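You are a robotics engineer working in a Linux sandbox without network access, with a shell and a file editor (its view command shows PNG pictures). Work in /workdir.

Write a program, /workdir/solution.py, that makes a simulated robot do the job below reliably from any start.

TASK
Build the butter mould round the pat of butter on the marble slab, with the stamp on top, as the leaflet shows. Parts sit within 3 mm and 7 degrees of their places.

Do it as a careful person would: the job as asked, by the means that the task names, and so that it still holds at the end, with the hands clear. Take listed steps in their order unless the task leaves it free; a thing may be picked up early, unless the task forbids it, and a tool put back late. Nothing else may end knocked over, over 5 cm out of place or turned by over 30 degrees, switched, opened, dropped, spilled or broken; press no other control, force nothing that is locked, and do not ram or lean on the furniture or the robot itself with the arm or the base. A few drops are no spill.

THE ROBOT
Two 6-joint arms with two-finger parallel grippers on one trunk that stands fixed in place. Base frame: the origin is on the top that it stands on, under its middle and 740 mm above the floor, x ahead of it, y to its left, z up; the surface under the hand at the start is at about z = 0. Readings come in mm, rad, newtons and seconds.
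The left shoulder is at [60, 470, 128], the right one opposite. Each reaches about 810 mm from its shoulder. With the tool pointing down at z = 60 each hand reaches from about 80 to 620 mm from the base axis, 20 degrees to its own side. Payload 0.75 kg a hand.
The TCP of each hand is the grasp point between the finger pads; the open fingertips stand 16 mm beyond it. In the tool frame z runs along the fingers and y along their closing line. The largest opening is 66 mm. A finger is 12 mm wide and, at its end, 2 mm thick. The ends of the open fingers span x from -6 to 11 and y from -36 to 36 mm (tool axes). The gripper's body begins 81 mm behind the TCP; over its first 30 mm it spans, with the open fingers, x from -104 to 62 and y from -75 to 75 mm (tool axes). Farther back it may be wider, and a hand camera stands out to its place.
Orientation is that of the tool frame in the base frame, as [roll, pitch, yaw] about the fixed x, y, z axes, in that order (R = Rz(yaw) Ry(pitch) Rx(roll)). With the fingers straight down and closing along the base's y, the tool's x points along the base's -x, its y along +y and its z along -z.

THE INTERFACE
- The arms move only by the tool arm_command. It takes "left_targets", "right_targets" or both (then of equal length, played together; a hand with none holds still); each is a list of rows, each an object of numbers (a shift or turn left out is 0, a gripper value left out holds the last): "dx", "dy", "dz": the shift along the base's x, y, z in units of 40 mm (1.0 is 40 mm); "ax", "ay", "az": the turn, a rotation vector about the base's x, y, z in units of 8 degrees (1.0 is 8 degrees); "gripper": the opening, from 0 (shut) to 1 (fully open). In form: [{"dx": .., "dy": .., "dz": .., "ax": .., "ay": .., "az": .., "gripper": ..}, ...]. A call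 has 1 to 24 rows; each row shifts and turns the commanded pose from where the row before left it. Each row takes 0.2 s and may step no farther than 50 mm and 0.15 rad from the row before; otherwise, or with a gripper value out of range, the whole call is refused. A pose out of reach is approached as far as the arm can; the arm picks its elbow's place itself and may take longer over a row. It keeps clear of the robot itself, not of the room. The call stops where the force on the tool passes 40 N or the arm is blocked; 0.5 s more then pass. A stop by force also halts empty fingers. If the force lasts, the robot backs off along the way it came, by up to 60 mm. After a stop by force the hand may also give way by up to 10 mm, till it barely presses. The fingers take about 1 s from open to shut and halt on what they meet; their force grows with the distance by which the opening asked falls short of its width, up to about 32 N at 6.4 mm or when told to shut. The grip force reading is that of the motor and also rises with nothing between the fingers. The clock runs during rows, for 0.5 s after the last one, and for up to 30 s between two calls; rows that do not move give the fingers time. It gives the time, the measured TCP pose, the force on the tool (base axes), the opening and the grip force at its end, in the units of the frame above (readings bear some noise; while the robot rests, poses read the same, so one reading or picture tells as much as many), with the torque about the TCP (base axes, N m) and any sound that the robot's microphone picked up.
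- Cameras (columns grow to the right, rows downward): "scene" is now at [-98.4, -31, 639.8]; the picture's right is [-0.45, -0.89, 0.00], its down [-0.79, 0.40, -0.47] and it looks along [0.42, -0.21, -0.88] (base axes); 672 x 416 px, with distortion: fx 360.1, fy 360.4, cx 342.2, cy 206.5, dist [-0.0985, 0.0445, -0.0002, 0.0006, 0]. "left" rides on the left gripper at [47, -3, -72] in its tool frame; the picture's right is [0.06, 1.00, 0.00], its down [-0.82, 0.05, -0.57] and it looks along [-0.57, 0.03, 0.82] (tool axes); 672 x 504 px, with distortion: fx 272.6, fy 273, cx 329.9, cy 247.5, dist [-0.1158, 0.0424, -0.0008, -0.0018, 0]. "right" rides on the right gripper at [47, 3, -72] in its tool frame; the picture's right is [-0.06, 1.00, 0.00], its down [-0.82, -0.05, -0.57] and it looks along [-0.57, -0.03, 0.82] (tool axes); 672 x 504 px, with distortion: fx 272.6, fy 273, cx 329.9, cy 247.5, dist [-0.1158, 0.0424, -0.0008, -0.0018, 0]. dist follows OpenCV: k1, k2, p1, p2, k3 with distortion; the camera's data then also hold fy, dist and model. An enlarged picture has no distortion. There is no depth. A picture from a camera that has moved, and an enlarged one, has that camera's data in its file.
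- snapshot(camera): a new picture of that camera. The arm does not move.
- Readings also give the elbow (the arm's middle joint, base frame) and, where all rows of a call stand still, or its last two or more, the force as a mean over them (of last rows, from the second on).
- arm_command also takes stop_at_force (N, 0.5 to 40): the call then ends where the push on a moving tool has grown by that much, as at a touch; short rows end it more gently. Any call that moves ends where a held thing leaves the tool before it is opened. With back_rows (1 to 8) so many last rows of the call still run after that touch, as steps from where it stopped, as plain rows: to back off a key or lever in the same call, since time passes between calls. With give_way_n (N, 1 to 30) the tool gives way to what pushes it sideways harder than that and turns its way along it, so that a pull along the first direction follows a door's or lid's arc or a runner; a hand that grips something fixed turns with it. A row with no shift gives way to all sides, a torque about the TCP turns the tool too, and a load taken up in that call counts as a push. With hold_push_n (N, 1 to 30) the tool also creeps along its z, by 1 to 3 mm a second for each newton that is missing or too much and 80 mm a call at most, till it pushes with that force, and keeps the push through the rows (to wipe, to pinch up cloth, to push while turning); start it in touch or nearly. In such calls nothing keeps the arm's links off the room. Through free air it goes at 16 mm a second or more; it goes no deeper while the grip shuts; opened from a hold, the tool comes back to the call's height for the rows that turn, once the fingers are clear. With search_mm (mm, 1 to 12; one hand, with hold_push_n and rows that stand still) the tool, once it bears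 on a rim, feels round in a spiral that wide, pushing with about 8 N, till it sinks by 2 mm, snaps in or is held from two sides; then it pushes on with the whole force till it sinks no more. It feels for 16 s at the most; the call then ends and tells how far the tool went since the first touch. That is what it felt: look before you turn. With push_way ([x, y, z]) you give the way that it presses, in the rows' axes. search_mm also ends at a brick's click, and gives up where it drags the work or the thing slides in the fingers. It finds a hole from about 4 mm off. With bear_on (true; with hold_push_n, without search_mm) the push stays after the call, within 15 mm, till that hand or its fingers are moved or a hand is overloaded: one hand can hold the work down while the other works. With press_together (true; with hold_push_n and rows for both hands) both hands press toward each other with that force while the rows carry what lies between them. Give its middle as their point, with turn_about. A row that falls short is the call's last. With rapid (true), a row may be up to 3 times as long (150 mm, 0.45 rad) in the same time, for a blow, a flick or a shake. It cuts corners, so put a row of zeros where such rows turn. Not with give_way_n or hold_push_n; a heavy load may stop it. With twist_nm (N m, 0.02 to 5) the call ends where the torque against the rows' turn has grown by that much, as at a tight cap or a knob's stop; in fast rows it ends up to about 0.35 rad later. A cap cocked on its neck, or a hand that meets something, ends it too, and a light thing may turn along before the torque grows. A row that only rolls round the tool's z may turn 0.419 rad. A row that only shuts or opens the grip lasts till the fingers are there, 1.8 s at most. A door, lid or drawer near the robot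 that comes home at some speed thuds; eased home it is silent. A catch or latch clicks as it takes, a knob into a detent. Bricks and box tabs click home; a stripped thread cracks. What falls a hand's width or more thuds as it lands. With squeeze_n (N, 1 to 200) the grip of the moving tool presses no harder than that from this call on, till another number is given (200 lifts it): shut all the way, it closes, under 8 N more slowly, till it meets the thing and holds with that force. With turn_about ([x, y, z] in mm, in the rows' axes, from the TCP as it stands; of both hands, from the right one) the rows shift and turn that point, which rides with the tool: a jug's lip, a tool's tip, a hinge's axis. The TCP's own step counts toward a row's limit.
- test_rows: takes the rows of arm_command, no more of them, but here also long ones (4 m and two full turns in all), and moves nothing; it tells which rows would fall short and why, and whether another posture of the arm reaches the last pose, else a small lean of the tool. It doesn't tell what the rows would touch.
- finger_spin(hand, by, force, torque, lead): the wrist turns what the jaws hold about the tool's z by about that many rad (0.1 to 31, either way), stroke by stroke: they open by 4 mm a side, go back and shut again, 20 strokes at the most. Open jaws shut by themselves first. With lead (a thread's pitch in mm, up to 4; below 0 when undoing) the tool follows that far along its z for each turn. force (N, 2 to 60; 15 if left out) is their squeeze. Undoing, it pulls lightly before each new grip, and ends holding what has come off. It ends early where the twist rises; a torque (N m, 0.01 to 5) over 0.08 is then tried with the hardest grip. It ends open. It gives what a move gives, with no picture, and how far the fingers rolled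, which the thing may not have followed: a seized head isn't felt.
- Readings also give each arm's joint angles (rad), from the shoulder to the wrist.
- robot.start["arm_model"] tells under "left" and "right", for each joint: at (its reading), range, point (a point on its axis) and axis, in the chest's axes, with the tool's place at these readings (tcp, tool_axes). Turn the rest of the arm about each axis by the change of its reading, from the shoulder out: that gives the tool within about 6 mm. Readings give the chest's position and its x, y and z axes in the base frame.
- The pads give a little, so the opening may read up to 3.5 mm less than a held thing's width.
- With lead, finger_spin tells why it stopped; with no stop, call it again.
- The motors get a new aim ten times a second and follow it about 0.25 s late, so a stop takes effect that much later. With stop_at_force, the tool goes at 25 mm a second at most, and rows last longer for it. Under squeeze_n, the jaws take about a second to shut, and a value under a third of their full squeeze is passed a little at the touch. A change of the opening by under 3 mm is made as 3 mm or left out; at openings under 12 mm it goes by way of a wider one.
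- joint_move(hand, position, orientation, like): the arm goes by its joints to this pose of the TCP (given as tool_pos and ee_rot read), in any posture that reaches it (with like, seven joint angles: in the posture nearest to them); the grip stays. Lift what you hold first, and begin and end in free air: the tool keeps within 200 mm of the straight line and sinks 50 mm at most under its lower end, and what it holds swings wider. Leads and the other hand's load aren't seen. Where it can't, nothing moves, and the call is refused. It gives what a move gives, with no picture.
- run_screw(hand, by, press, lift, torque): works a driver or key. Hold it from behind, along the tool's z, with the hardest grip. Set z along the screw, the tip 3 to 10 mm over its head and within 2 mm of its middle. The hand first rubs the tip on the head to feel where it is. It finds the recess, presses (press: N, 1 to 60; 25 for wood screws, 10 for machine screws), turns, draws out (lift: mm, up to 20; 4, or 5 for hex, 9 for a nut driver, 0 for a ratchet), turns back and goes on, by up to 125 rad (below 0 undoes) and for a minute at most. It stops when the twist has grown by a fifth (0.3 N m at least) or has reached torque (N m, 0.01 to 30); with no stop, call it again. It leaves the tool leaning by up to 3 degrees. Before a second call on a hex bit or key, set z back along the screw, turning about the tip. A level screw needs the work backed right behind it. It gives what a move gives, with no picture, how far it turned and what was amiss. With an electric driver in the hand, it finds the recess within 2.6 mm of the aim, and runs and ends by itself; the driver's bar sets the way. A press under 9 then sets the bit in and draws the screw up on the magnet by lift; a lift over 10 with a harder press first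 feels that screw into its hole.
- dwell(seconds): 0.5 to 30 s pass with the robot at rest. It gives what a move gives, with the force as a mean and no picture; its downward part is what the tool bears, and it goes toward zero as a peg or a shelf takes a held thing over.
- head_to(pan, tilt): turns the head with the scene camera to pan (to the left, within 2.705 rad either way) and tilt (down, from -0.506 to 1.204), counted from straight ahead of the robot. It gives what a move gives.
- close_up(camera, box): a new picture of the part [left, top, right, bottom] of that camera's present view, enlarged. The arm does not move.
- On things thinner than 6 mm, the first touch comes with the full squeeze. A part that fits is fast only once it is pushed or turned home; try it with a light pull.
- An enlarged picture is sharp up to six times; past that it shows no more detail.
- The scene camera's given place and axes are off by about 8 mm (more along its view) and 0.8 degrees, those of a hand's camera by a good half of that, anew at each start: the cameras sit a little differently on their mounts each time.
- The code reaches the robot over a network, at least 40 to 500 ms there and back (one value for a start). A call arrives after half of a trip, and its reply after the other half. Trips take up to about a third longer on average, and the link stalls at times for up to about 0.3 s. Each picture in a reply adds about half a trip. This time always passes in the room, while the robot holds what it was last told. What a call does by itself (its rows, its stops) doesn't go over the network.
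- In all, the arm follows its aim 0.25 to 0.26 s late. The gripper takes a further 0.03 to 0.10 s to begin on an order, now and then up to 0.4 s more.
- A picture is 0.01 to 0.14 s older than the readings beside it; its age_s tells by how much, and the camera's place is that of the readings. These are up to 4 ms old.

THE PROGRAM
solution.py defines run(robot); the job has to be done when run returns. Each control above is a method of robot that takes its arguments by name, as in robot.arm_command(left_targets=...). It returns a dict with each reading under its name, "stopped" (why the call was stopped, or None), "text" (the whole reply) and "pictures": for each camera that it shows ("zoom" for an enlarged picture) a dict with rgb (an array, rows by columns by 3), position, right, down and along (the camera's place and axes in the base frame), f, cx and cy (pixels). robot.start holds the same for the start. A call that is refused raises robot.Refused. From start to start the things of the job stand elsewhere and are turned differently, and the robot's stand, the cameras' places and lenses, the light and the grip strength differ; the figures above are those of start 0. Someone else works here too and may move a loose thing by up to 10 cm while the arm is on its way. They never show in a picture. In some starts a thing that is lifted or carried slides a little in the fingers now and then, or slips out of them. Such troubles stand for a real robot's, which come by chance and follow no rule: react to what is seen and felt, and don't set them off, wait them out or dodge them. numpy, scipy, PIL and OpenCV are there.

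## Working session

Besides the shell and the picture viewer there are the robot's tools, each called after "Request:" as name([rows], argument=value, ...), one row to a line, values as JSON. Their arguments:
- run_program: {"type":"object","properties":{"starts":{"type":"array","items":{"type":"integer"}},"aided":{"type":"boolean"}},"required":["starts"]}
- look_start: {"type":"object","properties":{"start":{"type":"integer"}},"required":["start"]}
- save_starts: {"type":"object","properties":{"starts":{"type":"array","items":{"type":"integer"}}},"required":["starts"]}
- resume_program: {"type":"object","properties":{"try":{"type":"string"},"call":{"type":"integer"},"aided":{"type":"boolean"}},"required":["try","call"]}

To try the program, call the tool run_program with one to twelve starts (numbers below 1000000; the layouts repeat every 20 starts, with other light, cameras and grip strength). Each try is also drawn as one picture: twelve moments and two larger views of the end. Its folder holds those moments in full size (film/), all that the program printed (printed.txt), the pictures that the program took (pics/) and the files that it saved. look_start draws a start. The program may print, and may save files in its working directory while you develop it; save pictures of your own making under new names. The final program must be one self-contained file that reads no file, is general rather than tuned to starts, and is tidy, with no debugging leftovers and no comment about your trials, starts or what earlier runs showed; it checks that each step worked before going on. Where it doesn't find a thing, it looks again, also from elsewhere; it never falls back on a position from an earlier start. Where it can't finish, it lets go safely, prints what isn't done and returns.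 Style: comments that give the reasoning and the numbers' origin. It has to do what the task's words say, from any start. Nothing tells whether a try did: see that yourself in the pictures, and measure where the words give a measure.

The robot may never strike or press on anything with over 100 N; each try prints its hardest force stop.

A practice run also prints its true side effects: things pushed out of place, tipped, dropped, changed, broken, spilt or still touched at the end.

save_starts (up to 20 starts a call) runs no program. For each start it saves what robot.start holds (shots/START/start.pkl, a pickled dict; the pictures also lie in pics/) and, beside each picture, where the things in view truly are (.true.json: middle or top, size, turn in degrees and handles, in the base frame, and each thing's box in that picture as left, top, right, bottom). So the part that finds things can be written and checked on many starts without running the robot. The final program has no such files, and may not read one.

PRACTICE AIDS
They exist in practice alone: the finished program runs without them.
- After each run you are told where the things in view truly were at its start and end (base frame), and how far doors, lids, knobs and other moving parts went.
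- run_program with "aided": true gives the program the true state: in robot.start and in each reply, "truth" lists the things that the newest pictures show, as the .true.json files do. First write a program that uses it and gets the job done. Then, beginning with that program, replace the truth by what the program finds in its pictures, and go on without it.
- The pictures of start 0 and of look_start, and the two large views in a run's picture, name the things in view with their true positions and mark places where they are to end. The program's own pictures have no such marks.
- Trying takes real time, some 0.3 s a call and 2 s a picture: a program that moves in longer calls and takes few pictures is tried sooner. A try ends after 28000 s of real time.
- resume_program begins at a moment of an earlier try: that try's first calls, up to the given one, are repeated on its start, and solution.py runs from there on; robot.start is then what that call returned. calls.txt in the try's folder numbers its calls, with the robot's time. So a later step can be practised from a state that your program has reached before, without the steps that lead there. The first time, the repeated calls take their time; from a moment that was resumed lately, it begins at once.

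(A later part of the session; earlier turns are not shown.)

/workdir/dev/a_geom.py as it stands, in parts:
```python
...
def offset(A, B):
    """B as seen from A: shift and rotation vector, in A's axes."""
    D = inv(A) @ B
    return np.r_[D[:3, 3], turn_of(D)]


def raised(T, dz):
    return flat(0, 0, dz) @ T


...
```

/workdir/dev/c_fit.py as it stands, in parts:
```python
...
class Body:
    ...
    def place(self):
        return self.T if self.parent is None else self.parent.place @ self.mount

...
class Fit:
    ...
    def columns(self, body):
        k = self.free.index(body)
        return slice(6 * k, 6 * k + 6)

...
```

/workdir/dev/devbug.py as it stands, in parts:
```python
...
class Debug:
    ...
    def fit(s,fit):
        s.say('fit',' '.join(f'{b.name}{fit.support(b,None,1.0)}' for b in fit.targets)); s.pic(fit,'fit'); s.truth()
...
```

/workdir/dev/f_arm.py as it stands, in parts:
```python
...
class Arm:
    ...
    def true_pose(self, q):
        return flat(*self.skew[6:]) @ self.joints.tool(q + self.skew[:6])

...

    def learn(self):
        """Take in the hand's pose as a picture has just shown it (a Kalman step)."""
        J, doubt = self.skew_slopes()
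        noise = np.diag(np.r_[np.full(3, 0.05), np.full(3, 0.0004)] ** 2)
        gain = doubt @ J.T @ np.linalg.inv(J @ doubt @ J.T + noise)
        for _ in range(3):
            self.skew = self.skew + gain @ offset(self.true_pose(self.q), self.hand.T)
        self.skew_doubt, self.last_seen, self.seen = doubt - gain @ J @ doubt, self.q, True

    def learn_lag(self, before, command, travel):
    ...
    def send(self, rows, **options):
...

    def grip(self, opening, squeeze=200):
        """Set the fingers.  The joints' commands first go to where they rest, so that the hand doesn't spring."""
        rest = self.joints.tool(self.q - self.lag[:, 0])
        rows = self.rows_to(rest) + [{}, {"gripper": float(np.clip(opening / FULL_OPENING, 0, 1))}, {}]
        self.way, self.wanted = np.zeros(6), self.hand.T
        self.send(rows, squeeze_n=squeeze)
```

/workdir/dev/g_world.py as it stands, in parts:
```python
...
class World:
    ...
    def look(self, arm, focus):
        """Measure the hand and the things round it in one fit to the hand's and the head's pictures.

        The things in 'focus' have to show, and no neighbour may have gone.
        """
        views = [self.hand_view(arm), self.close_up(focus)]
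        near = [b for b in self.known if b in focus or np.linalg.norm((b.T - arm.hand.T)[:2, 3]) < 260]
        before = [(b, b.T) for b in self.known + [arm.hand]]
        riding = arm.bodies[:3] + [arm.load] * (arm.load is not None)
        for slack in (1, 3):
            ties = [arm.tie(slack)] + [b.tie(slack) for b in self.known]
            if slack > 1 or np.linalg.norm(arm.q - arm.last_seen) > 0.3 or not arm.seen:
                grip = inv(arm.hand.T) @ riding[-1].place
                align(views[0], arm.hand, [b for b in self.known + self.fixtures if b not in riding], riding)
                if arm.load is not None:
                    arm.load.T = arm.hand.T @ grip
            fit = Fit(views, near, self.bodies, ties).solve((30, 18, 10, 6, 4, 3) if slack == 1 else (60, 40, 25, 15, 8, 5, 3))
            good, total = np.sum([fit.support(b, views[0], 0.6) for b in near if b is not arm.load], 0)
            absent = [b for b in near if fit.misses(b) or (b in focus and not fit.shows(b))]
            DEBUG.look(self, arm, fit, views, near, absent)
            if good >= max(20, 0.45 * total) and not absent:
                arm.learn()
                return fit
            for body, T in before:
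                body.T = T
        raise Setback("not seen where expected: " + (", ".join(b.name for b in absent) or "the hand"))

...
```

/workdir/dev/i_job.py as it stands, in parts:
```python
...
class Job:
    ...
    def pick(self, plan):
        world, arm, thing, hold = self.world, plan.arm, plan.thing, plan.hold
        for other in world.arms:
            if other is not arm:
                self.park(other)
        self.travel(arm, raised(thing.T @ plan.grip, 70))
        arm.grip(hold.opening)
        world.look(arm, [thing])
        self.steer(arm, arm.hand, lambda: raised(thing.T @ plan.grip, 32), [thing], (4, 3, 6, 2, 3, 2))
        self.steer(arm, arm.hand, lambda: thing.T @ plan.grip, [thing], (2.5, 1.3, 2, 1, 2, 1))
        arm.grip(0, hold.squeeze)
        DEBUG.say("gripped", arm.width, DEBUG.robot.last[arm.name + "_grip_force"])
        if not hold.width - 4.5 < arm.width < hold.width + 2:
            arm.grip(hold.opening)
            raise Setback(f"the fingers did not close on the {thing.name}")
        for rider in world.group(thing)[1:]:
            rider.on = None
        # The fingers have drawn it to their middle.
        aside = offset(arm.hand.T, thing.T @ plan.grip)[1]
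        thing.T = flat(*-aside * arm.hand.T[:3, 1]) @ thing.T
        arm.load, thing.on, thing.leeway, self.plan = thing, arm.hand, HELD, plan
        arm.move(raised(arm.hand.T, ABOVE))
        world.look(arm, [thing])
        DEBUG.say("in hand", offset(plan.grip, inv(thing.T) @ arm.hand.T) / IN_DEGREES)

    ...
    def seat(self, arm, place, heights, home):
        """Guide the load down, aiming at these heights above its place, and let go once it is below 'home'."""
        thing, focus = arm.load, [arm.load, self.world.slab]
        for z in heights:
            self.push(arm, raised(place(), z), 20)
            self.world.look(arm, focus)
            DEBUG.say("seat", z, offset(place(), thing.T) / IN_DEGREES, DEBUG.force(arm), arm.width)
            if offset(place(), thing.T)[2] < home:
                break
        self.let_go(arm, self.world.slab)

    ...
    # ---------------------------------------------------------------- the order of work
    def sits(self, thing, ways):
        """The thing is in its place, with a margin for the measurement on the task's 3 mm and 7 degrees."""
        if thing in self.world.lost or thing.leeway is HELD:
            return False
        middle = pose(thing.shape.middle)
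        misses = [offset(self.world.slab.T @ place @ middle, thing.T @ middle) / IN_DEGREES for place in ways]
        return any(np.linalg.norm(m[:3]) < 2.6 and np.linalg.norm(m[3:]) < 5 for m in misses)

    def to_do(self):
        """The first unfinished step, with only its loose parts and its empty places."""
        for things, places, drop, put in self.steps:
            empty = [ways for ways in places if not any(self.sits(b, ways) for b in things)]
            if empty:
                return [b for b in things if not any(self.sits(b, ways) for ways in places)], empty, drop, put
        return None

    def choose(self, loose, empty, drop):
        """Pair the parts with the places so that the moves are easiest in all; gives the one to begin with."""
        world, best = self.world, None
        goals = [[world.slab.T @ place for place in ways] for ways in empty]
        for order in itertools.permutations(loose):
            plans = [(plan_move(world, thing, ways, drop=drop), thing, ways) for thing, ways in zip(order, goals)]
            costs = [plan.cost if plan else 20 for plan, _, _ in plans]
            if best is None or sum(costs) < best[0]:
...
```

```bash
cd /workdir; cut -c1-220 runs/015_start5/log.txt | sed -n 18,50p; ls runs/015_start5 | head -20
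```

```text
[13] notches [  4.47 143.97]
[13] PLAN pat of butter left 0.2 True [158.54  63.21  24.01]
[13] route 0 0 0.12 12.0 [40, 40]
[17]   look left surprise [ 6.13 -3.41 -3.41  1.12 -0.54  0.61] slab:26/27,26/26 end:6/7,0/0 butter:36/51,57/57 
[17]       TRUTH leaflet [482.0, -1.0, 133.0] yaw -94.0 tilt 0
[18]     move [-0.21 -0.95 -0.18  0.22 -0.04  0.48]
[20]   look left surprise [-0.47  0.28  2.94  0.21 -0.16  0.17] slab:18/20,26/26 butter:68/70,48/49 
[20] steer [-0.68 -0.67  2.76  0.44 -0.2   0.66]
[21]     move [-0.87 -0.15 -0.19  0.02 -0.12  0.24]
[23]   look left surprise [ 0.57 -0.13  0.22  0.09  0.01 -0.08] slab:15/16,26/26 butter:81/84,27/27 
[23] steer [-0.29 -0.34  0.03  0.12 -0.12  0.09]
[24] gripped 43.6 3.0
[27]   look left surprise [-0.19  2.02  1.84 -0.18  0.45  0.36] slab:3/3,17/17 butter:63/68,36/44 
[27]       TRUTH pat of butter [289.0, 241.0, 60.0] yaw -85.0 tilt 0
[27]   look left surprise [-0.69  1.25  0.44  0.32  0.97  0.27] slab:3/3,17/17 butter:62/67,38/44 
[27] SETBACK not seen where expected: the hand
[28] route 0 0 0.12 12.0 [40, 40]
[31] fit slab(254, 254)
[31]       TRUTH pat of butter [288.0, 395.0, 224.0] yaw -17.0 tilt 1
[32] fit long block(35, 49) long side(70, 70) long side(69, 69)
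[33] fit small block(50, 77) short end(34, 34) short end(43, 43)
[34] fit stamp(87, 88)
[34] notches [91.22  1.68]
[34] notches [139.2    4.41]
[34] route 0 0 0.12 12.0 [40, 40]
[37]   look left surprise [-3.63  4.56  1.62  0.12  0.04  0.12] slab:84/85,178/178 block:18/19,3/6 block:11/13,0/0 side:19/19,4/4 side:26/27,19/19 end:0/0,7/7 end:0/0,7/7 butter:57/67,8/14 stamp:0/0,6/6 
[37]       TRUTH pat of butter [162.0, 62.0, 78.0] yaw -86.0 tilt 1
[38]     move [ 0.35 -2.19 -0.07 -0.14  0.31 -0.02]
[40]   look left surprise [-0.07 -0.26 -0.3  -0.04  0.08  0.06] slab:83/84,148/148 block:20/20,3/6 block:6/11,0/0 side:16/17,4/4 side:30/31,14/19 end:0/0,7/7 end:0/0,7/7 butter:67/74,3/3 stamp:0/0,6/6 
[40]       TRUTH pat of butter [160.0, 62.0, 58.0] yaw -86.0 tilt 2
[40] steer [ 0.3  -2.16  0.21 -0.4   0.07  0.34]
[41]     move [-0.95  1.57  0.48  0.06 -0.3  -0.42]
[42]     move [ 1.01  0.73 -1.23  0.05 -0.14  0.  ]
calls.txt
dbg_009_001_fit.jpg
dbg_010_002_fit.jpg
dbg_011_003_fit.jpg
dbg_012_004_fit.jpg
dbg_013_005_fit.jpg
dbg_013_006_fit.jpg
dbg_017_007_look.jpg
dbg_020_008_look.jpg
dbg_023_009_look.jpg
dbg_027_010_look.jpg
dbg_027_011_look.jpg
dbg_031_012_fit.jpg
dbg_032_013_fit.jpg
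dbg_033_014_fit.jpg
dbg_034_015_fit.jpg
dbg_037_016_look.jpg
dbg_040_017_look.jpg
dbg_044_018_look.jpg
dbg_047_019_look.jpg
```

View /workdir/runs/015_start5/dbg_027_010_look.jpg

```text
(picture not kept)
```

View /workdir/runs/015_start5/dbg_017_007_look.jpg

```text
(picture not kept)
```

```bash
cd /workdir; cat > /tmp/ed.py <<'E'
def sub(path,a,b):
    path='/workdir/dev/'+path
    s=open(path).read(); assert s.count(a)==1,(path,a,s.count(a)); open(path,'w').write(s.replace(a,b))
E
python3 - <<'E'
import sys; sys.path.insert(0,'/tmp')
from ed import sub
sub('f_arm.py','''    def grip(self, opening, squeeze=200):''','''    def grip(self, opening, **options):''')
sub('f_arm.py','''self.send(rows, squeeze_n=squeeze)''','''self.send(rows, **options)''')
sub('i_job.py','''arm.grip(0, hold.squeeze)''','''arm.grip(0, squeeze_n=hold.squeeze)''')
sub('f_arm.py','''    def learn(self):
        """Take in the hand's pose as a picture has just shown it (a Kalman step)."""''','''    def learn(self, noise):
        """Take in the hand's pose as pictures have just shown it, with this covariance (a Kalman step)."""''')
sub('f_arm.py','''        noise = np.diag(np.r_[np.full(3, 0.05), np.full(3, 0.0004)] ** 2)
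''','')
sub('f_arm.py','''        for _ in range(3):
            self.skew = self.skew + gain @ offset(self.true_pose(self.q), self.hand.T)
        self.skew_doubt, self.last_seen, self.seen = doubt - gain @ J @ doubt, self.q, True
''','''        self.skew_doubt = doubt - gain @ J @ doubt
        # The fit has weighed the readings already, so the skew takes up the whole difference.
        gain = doubt @ J.T @ np.linalg.inv(J @ doubt @ J.T)
        for _ in range(3):
            self.skew = self.skew + gain @ offset(self.true_pose(self.q), self.hand.T)
        self.last_seen, self.seen = self.q, True
''')
sub('g_world.py','''            if good >= max(20, 0.45 * total) and not absent:
                arm.learn()
''','''            if (good >= 0.45 * total or total < 20) and not absent:
                arm.learn(fit.doubt[fit.columns(arm.hand), fit.columns(arm.hand)])
''')
sub('i_job.py','''            if offset(place(), thing.T)[2] < home:
                break
''','''            height = offset(place(), thing.T)[2]
            if height < home:
                thing.T = raised(place(), height)       # the walls hold it there, where the pictures can't tell
                break
''')
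sub('i_job.py','''    def sits(self, thing, ways):
        """The thing is in its place, with a margin for the measurement on the task's 3 mm and 7 degrees."""''','''    def sits(self, thing, ways, limit):
        """The thing's middle is within 'limit' mm of its place, and it is turned by less than 5 degrees."""''')
sub('i_job.py','''np.linalg.norm(m[:3]) < 2.6''','''np.linalg.norm(m[:3]) < limit''')
sub('i_job.py','''        """The first unfinished step, with only its loose parts and its empty places."""
        for things, places, drop, put in self.steps:
            empty = [ways for ways in places if not any(self.sits(b, ways) for b in things)]
            if empty:
                return [b for b in things if not any(self.sits(b, ways) for ways in places)], empty, drop, put
        return None
''','''        """The first unfinished step, with only its loose parts and its empty places.

        The task's 3 mm get a margin for the measurement.  A part that later ones enclose is partly hidden,
        but cannot stray far, so more is allowed for it.
        """
        first, limit = None, 2.6
        for things, places, drop, put in reversed(self.steps):
            empty = [ways for ways in places if not any(self.sits(b, ways, limit) for b in things)]
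            if empty:
                first = [b for b in things if not any(self.sits(b, ways, limit) for ways in places)], empty, drop, put
            if len(empty) < len(places):
                limit = 4.0
        return first
''')
E
```

```text
(no output)
```

Request:
run_program(starts=[3,5,12], aided=true)

```text
start 3: the program ran to its end; ended at 535 s after 331 calls; force stops 0; side effects: bm stamp is still touched; picture: runs/016_start3/film.png
truly, at the start (base frame, mm): grooved marble slab middle [219.0, 13.0, 12.0], turned -84.0 degrees; long mould side middle [354.0, -116.0, 39.0], turned -59.0 degrees; short mould end middle [177.0, 226.0, 41.0], turned -79.0 degrees; long mould side middle [402.0, -87.0, 39.0], turned -59.0 degrees; short mould end middle [187.0, 173.0, 41.0], turned -79.0 degrees; pat of butter middle [373.0, 209.0, 22.0], turned -105.0 degrees; butter stamp middle [155.0, -205.0, 28.0], turned 103.0 degrees; long slotted block middle [378.0, -101.0, 10.0], turned -59.0 degrees; butter dish middle [373.0, 209.0, 6.0], turned -109.0 degrees; leaflet middle [585.0, -35.0, 133.0], turned -98.0 degrees; small slotted block middle [182.0, 200.0, 10.0], turned -79.0 degrees
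truly, at the end (base frame, mm): grooved marble slab middle [219.0, 13.0, 12.0], turned -84.0 degrees; long mould side middle [189.0, 8.0, 45.0], turned -84.0 degrees; short mould end middle [224.0, -33.0, 57.0], turned 96.0 degrees; long mould side middle [250.0, 15.0, 45.0], turned 96.0 degrees; short mould end middle [214.0, 56.0, 57.0], turned -84.0 degrees; pat of butter middle [217.0, 13.0, 42.0], turned -84.0 degrees; butter stamp middle [223.0, 11.0, 98.0], turned 96.0 degrees; long slotted block middle [375.0, -103.0, 10.0], turned -59.0 degrees; small slotted block middle [182.0, 202.0, 10.0], turned -79.0 degrees; butter dish middle [373.0, 209.0, 6.0], turned -109.0 degrees; leaflet middle [585.0, -35.0, 133.0], turned -98.0 degrees
SETBACK 257 not seen where expected: stamp
SETBACK 302 not seen where expected: stamp
SETBACK 331 not seen where expected: stamp
595.9886267185211

start 5: the program ran to its end; ended at 504 s after 336 calls; force stops 0; side effects: bm end0 is still touched; picture: runs/016_start5/film.png
truly, at the start (base frame, mm): grooved marble slab middle [159.0, 62.0, 12.0], turned -86.0 degrees; long mould side middle [201.0, -136.0, 39.0], turned -103.0 degrees; short mould end middle [36.0, 189.0, 41.0], turned -99.0 degrees; long mould side middle [256.0, -149.0, 39.0], turned -103.0 degrees; short mould end middle [28.0, 136.0, 41.0], turned -99.0 degrees; pat of butter middle [291.0, 240.0, 22.0], turned -85.0 degrees; butter stamp middle [46.0, -109.0, 28.0], turned -92.0 degrees; butter dish middle [291.0, 240.0, 6.0], turned -89.0 degrees; long slotted block middle [229.0, -142.0, 10.0], turned -103.0 degrees; leaflet middle [482.0, -1.0, 133.0], turned -94.0 degrees; small slotted block middle [32.0, 163.0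, 10.0], turned -99.0 degrees
truly, at the end (base frame, mm): grooved marble slab middle [159.0, 62.0, 12.0], turned -86.0 degrees; long mould side middle [128.0, 58.0, 45.0], turned -85.0 degrees; short mould end middle [155.0, 106.0, 58.0], turned -84.0 degrees; long mould side middle [191.0, 65.0, 45.0], turned 94.0 degrees; short mould end middle [163.0, 17.0, 58.0], turned -84.0 degrees; pat of butter middle [156.0, 62.0, 42.0], turned -85.0 degrees; butter stamp middle [160.0, 54.0, 103.0], turned -83.0 degrees; small slotted block middle [32.0, 165.0, 10.0], turned -99.0 degrees; butter dish middle [291.0, 240.0, 6.0], turned -89.0 degrees; long slotted block middle [229.0, -142.0, 10.0], turned -103.0 degrees; leaflet middle [482.0, -1.0, 133.0], turned -94.0 degrees
SETBACK 241 not seen where expected: stamp
SETBACK 268 not seen where expected: stamp
SETBACK 336 not seen where expected: short end
606.6103668212891

start 12: the program ran to its end; ended at 393 s after 259 calls; force stops 0; side effects: none; picture: runs/016_start12/film.png
truly, at the start (base frame, mm): grooved marble slab middle [228.0, 13.0, 12.0], turned 99.0 degrees; long mould side middle [294.0, -231.0, 39.0], turned -105.0 degrees; short mould end middle [242.0, 246.0, 41.0], turned -111.0 degrees; long mould side middle [348.0, -246.0, 39.0], turned -105.0 degrees; short mould end middle [222.0, 196.0, 41.0], turned -111.0 degrees; pat of butter middle [415.0, 200.0, 22.0], turned -98.0 degrees; butter stamp middle [169.0, -293.0, 28.0], turned 167.0 degrees; leaflet middle [515.0, -111.0, 133.0], turned -94.0 degrees; small slotted block middle [232.0, 221.0, 10.0], turned -111.0 degrees; butter dish middle [415.0, 200.0, 6.0], turned -102.0 degrees; long slotted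 block middle [321.0, -239.0, 10.0], turned -105.0 degrees
truly, at the end (base frame, mm): grooved marble slab middle [228.0, 13.0, 12.0], turned 99.0 degrees; long mould side middle [198.0, 8.0, 45.0], turned -81.0 degrees; short mould end middle [235.0, -32.0, 57.0], turned 99.0 degrees; long mould side middle [260.0, 17.0, 45.0], turned 99.0 degrees; short mould end middle [222.0, 57.0, 57.0], turned -81.0 degrees; pat of butter middle [228.0, 11.0, 42.0], turned -81.0 degrees; butter stamp middle [232.0, 12.0, 88.0], turned -81.0 degrees; long slotted block middle [320.0, -239.0, 10.0], turned -105.0 degrees; small slotted block middle [232.0, 222.0, 10.0], turned -111.0 degrees; butter dish middle [415.0, 200.0, 6.0], turned -102.0 degrees; leaflet middle [515.0, -111.0, 133.0], turned -94.0 degrees
SETBACK 159 not seen where expected: short end
SETBACK 253 not seen where expected: stamp
SETBACK 259 no arm can bring the short end
451.31893610954285
```

```bash
cd /workdir; for s in 3 5 12; do echo == $s; grep -E "PUT|PLAN|SETBACK|down|levell|seat|corner|hand" runs/016_start$s/log.txt | cut -c1-200; done; grep -E "^\[2[3-5]" runs/016_start3/log.txt | cut -c1-230
```

```text
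== 3
[13] PLAN pat of butter left 0.3 True [219.07   9.89  24.  ]
[27] in hand [ 1.01  0.17 -1.18  0.17  2.55  0.  ]
[45] down [ 1.26 -0.82 -1.01  0.26  1.85 -0.18]
[52] down [ 0.11  0.38  0.93  0.39 -0.28 -0.12]
[56] PUT pat of butter [ 1.23  0.37  0.34  0.07 -0.02  0.49]
[56] PLAN long side right 1.2 True [188.63   6.8   13.96]
[71] in hand [-0.36  0.23 -0.58  0.76 -0.12 -0.15]
[84] cornered [-0.16  0.06  9.79 -3.24 -2.69  0.16]
[85] cornered [-1.07  0.24  9.92 -3.19 -2.96  0.02]
[88] levelled [ 0.12  0.56  5.82 -0.1  -1.24 -0.1 ] [ 2.   7.1 -0.6]
[91] seat -1.5 [ 0.43 -0.05  1.28  0.15  0.29 -0.02] [ 3.1  7.7 -1. ] 9.9
[95] PUT long side [ 0.01 -0.26  0.34  0.05 -0.06 -0.01]
[95] PLAN long side right 1.6 True [249.32  12.91  14.05]
[110] in hand [-1.48  0.   -0.28 -0.31  0.19  0.06]
[125] cornered [ 4.08  0.44 11.06 -3.21 -2.96 -0.01]
[126] cornered [-2.37  1.57 11.02 -3.2  -3.08  0.24]
[129] levelled [-4.21 -0.03  6.29 -1.21  2.89 -0.26] [-2.4 -5.2  1.3]
[140] cornered [ 1.56  0.99  8.66 -3.37 -2.98  0.11]
[141] cornered [-4.84  2.81  9.44 -3.14 -2.76 -0.02]
[144] levelled [-2.13  0.82  9.45 -0.95 -0.13  0.66] [-3.6 -6.9  7.5]
[153] cornered [ 2.04  0.64  9.02 -2.84 -3.21  0.04]
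[154] cornered [ 1.12  1.72 10.69 -3.12 -3.61  0.47]
[157] levelled [-0.95  0.45  2.82 -1.79  0.43  0.02] [-0.5  0.3  1.4]
[160] seat -1.5 [ 0.21 -0.36 -0.18 -0.23  0.1   0.02] [-2.5 -7.1  4.3] 9.9
[164] PUT long side [-0.53  0.57 -0.36  1.07  0.1  -0.04]
[164] PLAN short end left 0.2 True [214.44  54.58  24.16]
[179] in hand [-0.86 -0.06  0.3  -0.22  0.12 -0.13]
[193] cornered [-0.65  2.42 48.81 -5.81 -0.06 -0.05]
[196] levelled [ 0.22  2.96 42.92  0.22 -0.45  0.06] [-2.1  5.7 -2.2]
[199] seat 25 [ 0.39 -2.84 24.47 -3.57  0.09 -0.03] [ 0.  -2.4  1.9] 6.7
[202] seat -1 [-0.15 -2.65 -0.52 -1.93 -0.32  0.13] [ 0.6 -0.3  1.5] 6.7
[206] PUT short end [ 0.78 -0.   -1.75  1.02 -0.95 -0.43]
[206] PLAN short end left 0.7 True [223.43 -34.95  23.98]
[220] in hand [ 0.01 -0.04  1.38  0.02 -0.35  0.05]
[229] cornered [ 1.49  1.28 53.18 -6.18 -0.59 -0.09]
[232] levelled [ 0.26  1.28 47.16 -1.91 -0.38  0.06] [ 2.9 -5.6  0.4]
[235] seat 25 [-0.12  0.07 27.66 -0.4  -0.25 -0.03] [ 1.6 -8.1  0.2] 6.7
[238] seat -1 [ 0.13  2.77  4.1   2.04 -0.71  0.11] [-0.4 -2.2  1.5] 6.7
[241] seat -4 [ 0.28  0.91  1.93 -0.42 -0.68 -0.04] [-1.3  3.8  7. ] 6.7
[244] seat -7 [ 1.05  0.32  1.25  0.13 -0.86 -0.14] [ 0.8 -1.   8.6] 7.0
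[248] PUT short end [-0.64 -0.49  0.81  0.23  0.23 -1.11]
[248] PLAN stamp right 0.5 True [218.85   9.75  60.05]
[257] SETBACK not seen where expected: stamp
[265] PLAN stamp right 0.5 True [218.85   9.78  60.07]
[279] in hand [ 1.48  0.04 -0.65  0.17 -0.29  0.3 ]
[288] cornered [-3.02  0.95 34.69  0.45  5.73  0.1 ]
[289] cornered [ 1.62  0.5  28.85  0.04  5.17  0.06]
[292] levelled [ 0.59  0.6  19.7  -0.18  1.69 -0.12] [-2.  -5.7 -2. ]
[299] cornered [ 0.09  2.72 14.31 -5.99 -0.17 -0.05]
[302] SETBACK not seen where expected: stamp
[318] cornered [-1.29  1.96 27.51  0.05  4.79 -0.33]
[319] cornered [ 1.8   0.99 29.52  0.27  5.11  0.05]
[322] levelled [ 0.7   1.55 21.86 -0.43  1.91 -0.43] [-1.8 -5.2 -2.5]
[328] cornered [ 1.56  2.95 13.69 -6.02 -0.13 -0.17]
[331] SETBACK not seen where expected: stamp
== 5
[13] PLAN pat of butter left 0.2 True [158.49  63.38  24.01]
[27] in hand [-2.13 -0.17 -0.65 -0.09  2.56 -0.2 ]
[39] down [ 0.39  0.06  0.09 -0.25  0.26 -0.03]
[43] PUT pat of butter [ 0.72  0.87  0.19 -0.13  0.43 -0.43]
[43] PLAN long side right 1.6 True [128.04  60.77  13.98]
[58] in hand [ 0.56  0.09  0.05  0.08 -0.21 -0.05]
[69] cornered [ 1.68  0.07  9.49 -3.03 -2.92  0.27]
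[70] cornered [-0.62  0.33  8.66 -3.   -3.38  0.18]
[73] levelled [-0.79  0.26  1.67 -1.09 -1.41  0.03] [0.5 9.3 2. ]
[76] seat -1.5 [-0.14  0.3   0.51 -0.15 -0.34  0.02] [0.7 7.  3.6] 10.1
[80] PUT long side [-0.99 -0.53 -0.11 -0.89  0.13 -0.07]
[80] PLAN long side right 3.4 True [188.75  65.94  14.06]
[94] in hand [ 0.12  0.02  0.83 -0.14  0.36  0.06]
[107] cornered [-1.61 -1.39 12.48 -3.38  2.68 -0.58]
[108] cornered [ 0.24  0.15  7.65 -3.19  3.41 -0.34]
[111] levelled [ 0.73  0.19  1.66 -1.12  1.24 -0.05] [2.2 8.7 0.4]
[114] seat -1.5 [-0.1   0.28  0.47 -0.34 -0.12  0.  ] [ 2.4  6.6 -0.4] 10.1
[118] PUT long side [ 0.6   0.23  0.13 -0.06 -0.1   0.04]
[118] PLAN short end left 0.1 True [154.68 108.25  24.03]
[133] in hand [-0.87 -0.13 -0.28  0.09 -0.27  0.02]
[142] cornered [ 0.2   2.3  49.71 -6.21  0.1   0.03]
[145] levelled [-0.3   0.6  44.26 -1.63  0.19  0.15] [-1.   4.8 -0.5]
[148] seat 25 [ 0.09  0.45 26.67  0.29  0.2   0.1 ] [-0.8 -0.8  2. ] 6.8
[151] seat -1 [-0.51 -0.53  0.6  -0.39  0.03  0.35] [ 0.2 -1.3  6.5] 6.8
[155] PUT short end [ 0.01 -0.61  0.85 -0.64 -0.32 -0.38]
[155] PLAN short end left 0.2 True [162.06  18.45  24.13]
[169] in hand [ 0.04 -0.22  0.36 -0.55 -0.03  0.11]
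[179] cornered [-0.03  1.93 54.86 -6.09  0.41  0.05]
[182] levelled [-0.37  1.76 51.32  0.94  0.37  0.15] [-0.7  3.6  7.6]
[190] cornered [ 0.26  1.78 50.86 -6.41  0.08 -0.01]
[193] levelled [-0.15 -0.23 44.51 -1.18  0.47 -0.37] [-0.8  0.9  1.3]
[196] seat 25 [-0.05 -1.63 27.13 -2.44  0.43  0.5 ] [ 0.4 -0.7  1.5] 6.8
[199] seat -1 [-0.02 -1.12  1.64 -0.72  0.36 -0.03] [-0.5  0.1  3.2] 6.8
[202] seat -4 [-0.06 -1.03 -0.67 -0.55  0.36  0.04] [-0.7  4.2  4.5] 6.8
[206] PUT short end [ 0.61  0.3  -1.51  0.64 -0.07  0.58]
[206] PLAN stamp right 0.7 True [158.25  63.4   60.1 ]
[221] in hand [ 0.21 -0.07  1.2  -0.24  0.07  0.39]
[229] cornered [-0.88  0.6  24.99  0.03  4.99 -0.13]
[230] cornered [ 2.09 -0.16 27.57  0.09  5.3  -0.23]
[233] levelled [ 1.25 -1.04 19.88  0.3   2.17 -0.06] [2.2 9.8 1.6]
[238] cornered [ 0.44  1.74 13.78 -5.89  0.13  0.04]
[241] SETBACK not seen where expected: stamp
[256] cornered [ 0.51  0.16 30.65 -0.24  4.81 -0.02]
[257] cornered [ 3.25  1.78 29.44  0.32  5.28 -0.07]
[260] levelled [ 1.64  1.62 21.58  0.42  1.91  0.18] [1.7 7.8 1.1]
[265] cornered [ 0.64  2.07 14.29 -6.25 -0.15 -0.09]
[268] SETBACK not seen where expected: stamp
[282] cornered [-0.24  2.6  51.05 -6.26 -0.29  0.13]
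[285] levelled [-1.36  1.96 43.32 -1.77  0.1  -0.4 ] [-1.  -3.7 -0.5]
[288] seat 25 [ 0.75  2.4  30.12  0.56  1.13 -0.07] [-0.8 -2.4  8.9] 26.3
[291] seat -1 [ 0.14  1.05 30.91  0.41 17.15 -0.07] [-0.1  7.9 20. ] 26.3
[294] seat -4 [ 2.99  0.27 30.07  0.01  4.59  2.42] [-0.8  0.6 15.3] 25.2
[297] seat -7 [ 3.79  0.55 30.75  1.57  5.37  2.52] [ 0.1  1.9 17.8] 24.8
[301] PUT stamp [-31.85   1.89  29.17   3.43  30.89   1.02]
[301] PLAN short end left 3.2 True [154.63 108.19  24.07]
[318] in hand [ 1.55 -0.15  0.66  0.54  1.19  0.38]
[327] cornered [-1.54  2.51 50.19 -6.12  0.15 -0.33]
[330] levelled [-0.74  2.89 42.43 -0.09  0.64 -1.33] [-0.3 -3.6 -1.3]
[333] seat 25 [-1.09  2.15 25.45 -0.94  0.64 -1.06] [0.4 0.3 2.6] 6.8
[336] SETBACK not seen where expected: short end
== 12
[13] PLAN pat of butter left 0.3 True [224.84  13.91  24.  ]
[28] in hand [ 1.48 -0.33 -1.5  -0.03  0.03  0.08]
[40] down [-0.85  0.81  0.38  0.35  0.05  0.02]
[44] PUT pat of butter [-1.59  1.12  0.4   0.04  0.21 -0.04]
[44] PLAN long side right 1.2 True [194.58   8.88  14.01]
[60] in hand [ 1.82 -0.02  1.03 -0.7   0.47  0.02]
[72] cornered [-4.24 -1.44 10.05 -2.9   3.08  0.34]
[73] cornered [-0.56 -0.43 10.12 -3.06  3.49  0.79]
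[76] levelled [ 1.02 -0.47  4.72 -1.31 -0.24  0.05] [-1.9 -3.5 -0.6]
[79] seat -1.5 [ 0.16  0.26  0.44 -0.18  0.2   0.12] [ 2.   6.5 -1.2] 9.9
[83] PUT long side [ 0.71  0.25  0.13 -0.1  -0.01  0.13]
[83] PLAN long side right 1.6 True [254.77  18.76  14.1 ]
[98] in hand [-1.64  0.23  0.16  0.92  0.27  0.24]
[111] cornered [ 2.53 -0.16  9.97 -3.32 -3.18  0.08]
[112] cornered [-0.6   0.76 11.11 -3.45 -3.59  0.26]
[115] levelled [-0.8   0.46  4.73 -1.38 -1.11  0.09] [-2.9 -6.2 -1. ]
[118] seat -1.5 [-0.15  0.25 -0.19 -0.41 -0.1   0.04] [-2.5 -7.9 -0.3] 9.9
[122] PUT long side [-0.72 -0.41  0.17 -0.41 -0.05 -0.01]
[122] PLAN short end left 0.2 True [217.28  58.28  24.16]
[137] in hand [-0.27 -0.16  0.33 -0.38 -0.24  0.29]
[146] cornered [-0.47  1.13 49.33 -6.23 -0.2   0.09]
[149] levelled [-0.14  2.01 43.37 -0.67 -0.28  0.07] [-1.8  5.  -1.7]
[152] seat 25 [-0.26  0.6  25.18  0.34 -0.12 -0.02] [ 0.3 -1.   2.7] 7.0
[155] seat -1 [-0.31 -0.99  0.74 -1.09 -0.14  0.3 ] [1.2 0.6 8.8] 7.0
[159] SETBACK not seen where expected: short end
[166] PLAN short end left 0.7 True [232.06 -30.54  23.99]
[180] in hand [ 1.64 -0.17 -1.09 -0.25 -0.6   0.39]
[191] cornered [ 0.44  2.84 50.27 -5.94 -0.17  0.04]
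[194] levelled [ 0.33  1.2  44.12 -2.22 -0.15 -0.14] [ 3.2 -8.8  1.4]
[197] seat 25 [ 0.37  0.72 26.24  0.05 -0.3  -0.36] [ 3.  -9.5  0.6] 7.0
[200] seat -1 [-0.19  0.02  1.43 -0.21 -0.13 -0.29] [ 0.7 -1.3  1.4] 7.0
[204] PUT short end [ 0.7   0.16  1.24 -0.27 -0.33  0.31]
[204] PLAN stamp right 0.5 True [224.51  13.8   60.05]
[221] in hand [-0.11  0.12  0.94  0.13 -0.42  0.88]
[230] cornered [-1.36  0.79 32.16  0.49  5.09 -0.07]
[231] cornered [ 3.19  0.71 29.27  0.38  4.9   0.02]
[234] levelled [-0.09 -1.2  21.99 -0.26  1.98  0.  ] [-2.1 -5.7 -1.5]
[240] cornered [-0.45  0.77 14.04 -6.32 -0.01 -0.02]
[243] levelled [-0.25  2.49  9.78 -1.47  0.36 -0.08] [ 2.6  9.1 -0.2]
[246] seat 1.5 [-1.2   3.08  4.88  0.39  0.75 -0.13] [2.7 6.9 0.2] 26.2
[249] seat 0 [-1.23  2.81  2.79  0.29  0.72 -0.1 ] [-2.4 -3.5 -1.1] 26.2
[253] SETBACK not seen where expected: stamp
[259] SETBACK no arm can bring the short end
[23]   look left surprise [ 0.92  0.36 -0.11  0.07  0.   -0.11] slab:52/69,0/0 butter:89/93,38/40 
[23] steer [ 1.14  0.11 -0.61  0.11  0.09  0.09]
[24] gripped 43.2 3.3
[232]   look left surprise [ 0.02 -0.16  0.09 -0.02  0.04 -0.07] slab:83/84,89/91 block:3/4,3/3 block:19/27,24/29 side:21/41,31/31 side:4/5,34/35 end:18/19,8/9 end:26/32,0/0 butter:12/20,19/19 stamp:20/20,0/0 
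[232]       TRUTH short mould end [226.0, -33.0, 104.0] yaw 96.0 tilt 2
[232] levelled [ 0.26  1.28 47.16 -1.91 -0.38  0.06] [ 2.9 -5.6  0.4]
[235]   look left surprise [-0.37  0.08 -0.06 -0.02  0.11  0.04] slab:83/83,80/80 block:8/8,18/24 side:62/82,15/16 side:0/1,33/34 end:27/28,8/9 end:31/32,0/0 butter:17/20,16/16 stamp:19/20,0/0 
[235]       TRUTH short mould end [224.0, -32.0, 84.0] yaw 95.0 tilt 0
[235] seat 25 [-0.12  0.07 27.66 -0.4  -0.25 -0.03] [ 1.6 -8.1  0.2] 6.7
[238]   look left surprise [ 0.58  0.06  0.37  0.02 -0.14 -0.06] slab:40/40,81/82 block:0/0,12/18 side:47/68,16/17 side:2/2,35/36 end:0/0,8/9 end:22/25,0/0 butter:18/18,3/3 stamp:17/18,0/0 
[238]       TRUTH short mould end [224.0, -32.0, 59.0] yaw 95.0 tilt 1
[238]       TRUTH short mould end [214.0, 57.0, 57.0] yaw -85.0 tilt 0
[238] seat -1 [ 0.13  2.77  4.1   2.04 -0.71  0.11] [-0.4 -2.2  1.5] 6.7
[241]   look left surprise [ 0.24  0.2  -0.16 -0.01 -0.02 -0.05] slab:30/30,81/83 block:0/0,12/18 side:45/68,16/17 side:2/2,35/35 end:0/0,8/9 end:20/22,0/0 butter:15/16,5/5 stamp:19/19,0/0 
[241] seat -4 [ 0.28  0.91  1.93 -0.42 -0.68 -0.04] [-1.3  3.8  7. ] 6.7
[244]   look left surprise [-0.34 -0.28 -0.1   0.12 -0.01 -0.06] slab:31/31,81/82 block:0/0,10/17 side:44/65,15/17 side:2/2,35/35 end:0/0,9/9 end:14/24,0/0 butter:17/18,4/4 stamp:20/20,0/0 
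[244] seat -7 [ 1.05  0.32  1.25  0.13 -0.86 -0.14] [ 0.8 -1.   8.6] 7.0
[248]   look left surprise [-0.15  0.31 -0.29 -0.15 -0.    0.08] slab:84/85,62/62 block:21/25,0/0 side:71/77,25/25 side:11/12,35/35 end:17/18,13/23 end:13/25,0/0 butter:16/19,41/41 stamp:19/19,0/0 
[248] PUT short end [-0.64 -0.49  0.81  0.23  0.23 -1.11]
[248] PLAN stamp right 0.5 True [218.85   9.75  60.05]
[248] route 0 0 0.12 6.3 [23, 40]
[250] route 0 0 0.12 12.0 [40, 40]
[254]   look right surprise [-4.02  0.21  0.12  0.44  0.58  0.24] slab:26/28,0/0 side:13/13,0/0 side:12/12,0/0 end:12/12,0/0 stamp:55/56,78/80 
[255]     move [ 2.31 -0.14 -1.86 -0.11  0.26 -0.1 ]
[257]   look right surprise [ 0.01 -0.45  0.01  0.09  0.08  0.02] slab:26/28,0/0 side:12/12,0/0 side:11/11,0/0 end:15/15,0/0 stamp:0/65,0/73 ABSENT stamp
[257]       TRUTH butter stamp [204.0, -258.0, 28.0] yaw 103.0 tilt 0
[257]   look right surprise [-0.06 -0.49  0.1   0.11  0.09  0.01] slab:26/28,0/0 side:12/12,0/0 side:10/10,0/0 end:15/15,0/0 stamp:0/64,0/73 ABSENT stamp
[257] SETBACK not seen where expected: stamp
[258] route 0 0 0.12 12.0 [40, 40]
```

View /workdir/runs/016_start12/film.png

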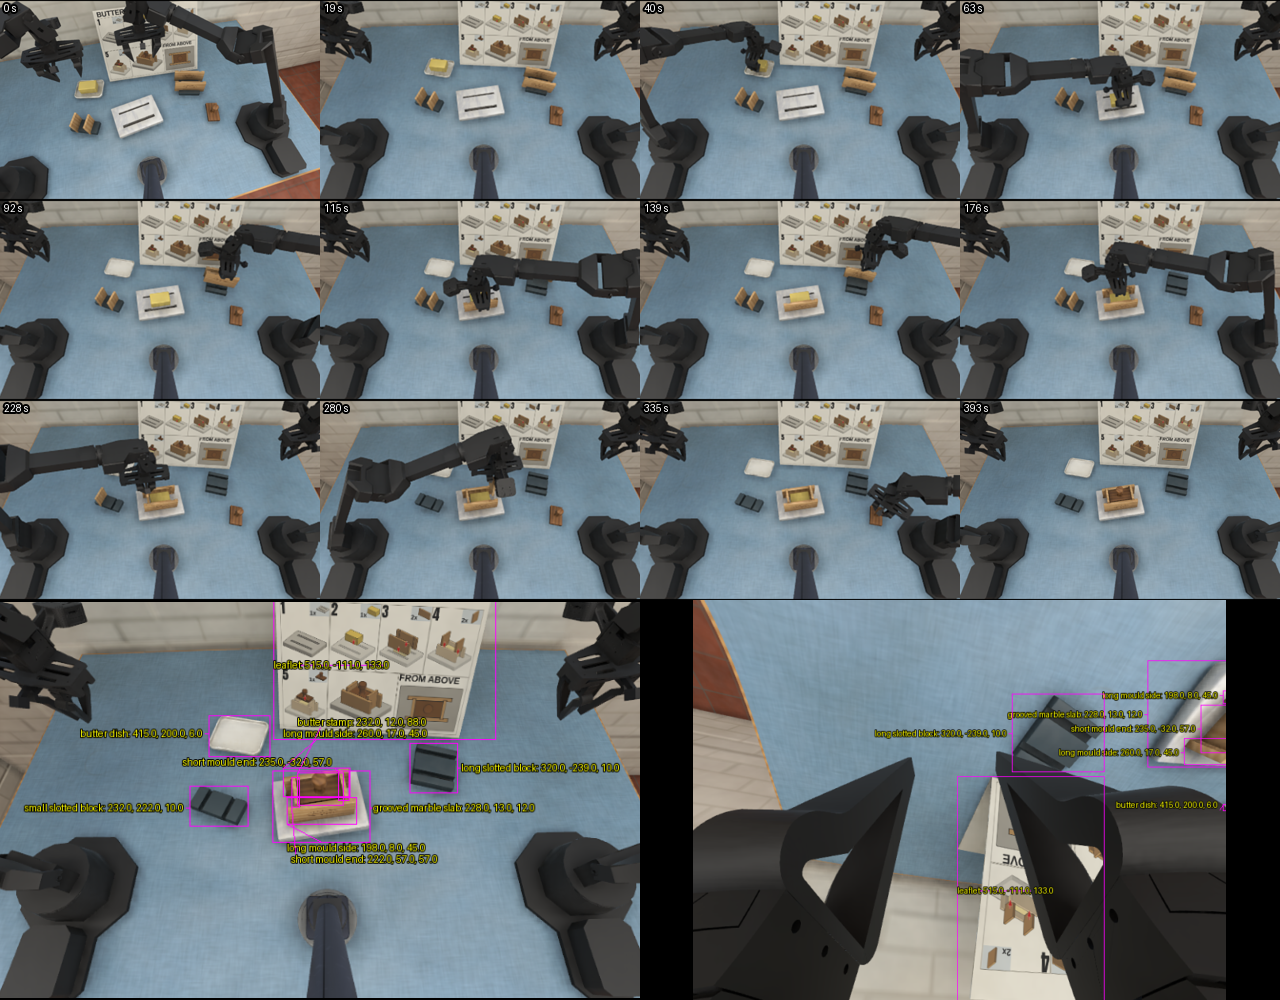

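```bash
cd /workdir/runs; ls 016_start12 | tail -22; ls 016_start3 | grep -E "dbg_(29|30)"; python3 - <<'E'
import cv2,numpy as np,glob
a=[cv2.imread(sorted(glob.glob(p))[0]) for p in('016_start12/dbg_234*','016_start12/dbg_249*','016_start12/dbg_253*')]
cv2.imwrite('/tmp/m.jpg',np.vstack(a))
E
```

```text
dbg_213_062_look.jpg
dbg_217_063_look.jpg
dbg_221_064_look.jpg
dbg_224_065_look.jpg
dbg_228_066_look.jpg
dbg_234_067_look.jpg
dbg_238_068_look.jpg
dbg_243_069_look.jpg
dbg_246_070_look.jpg
dbg_249_071_look.jpg
dbg_253_072_look.jpg
dbg_253_073_look.jpg
dbg_257_074_fit.jpg
dbg_258_075_fit.jpg
dbg_259_076_fit.jpg
film
film.png
log.txt
pics
printed.txt
rec.pkl
solution.py
dbg_292_082_look.jpg
dbg_297_083_look.jpg
dbg_302_084_look.jpg
dbg_302_085_look.jpg
dbg_306_086_fit.jpg
dbg_307_087_fit.jpg
dbg_308_088_fit.jpg
```

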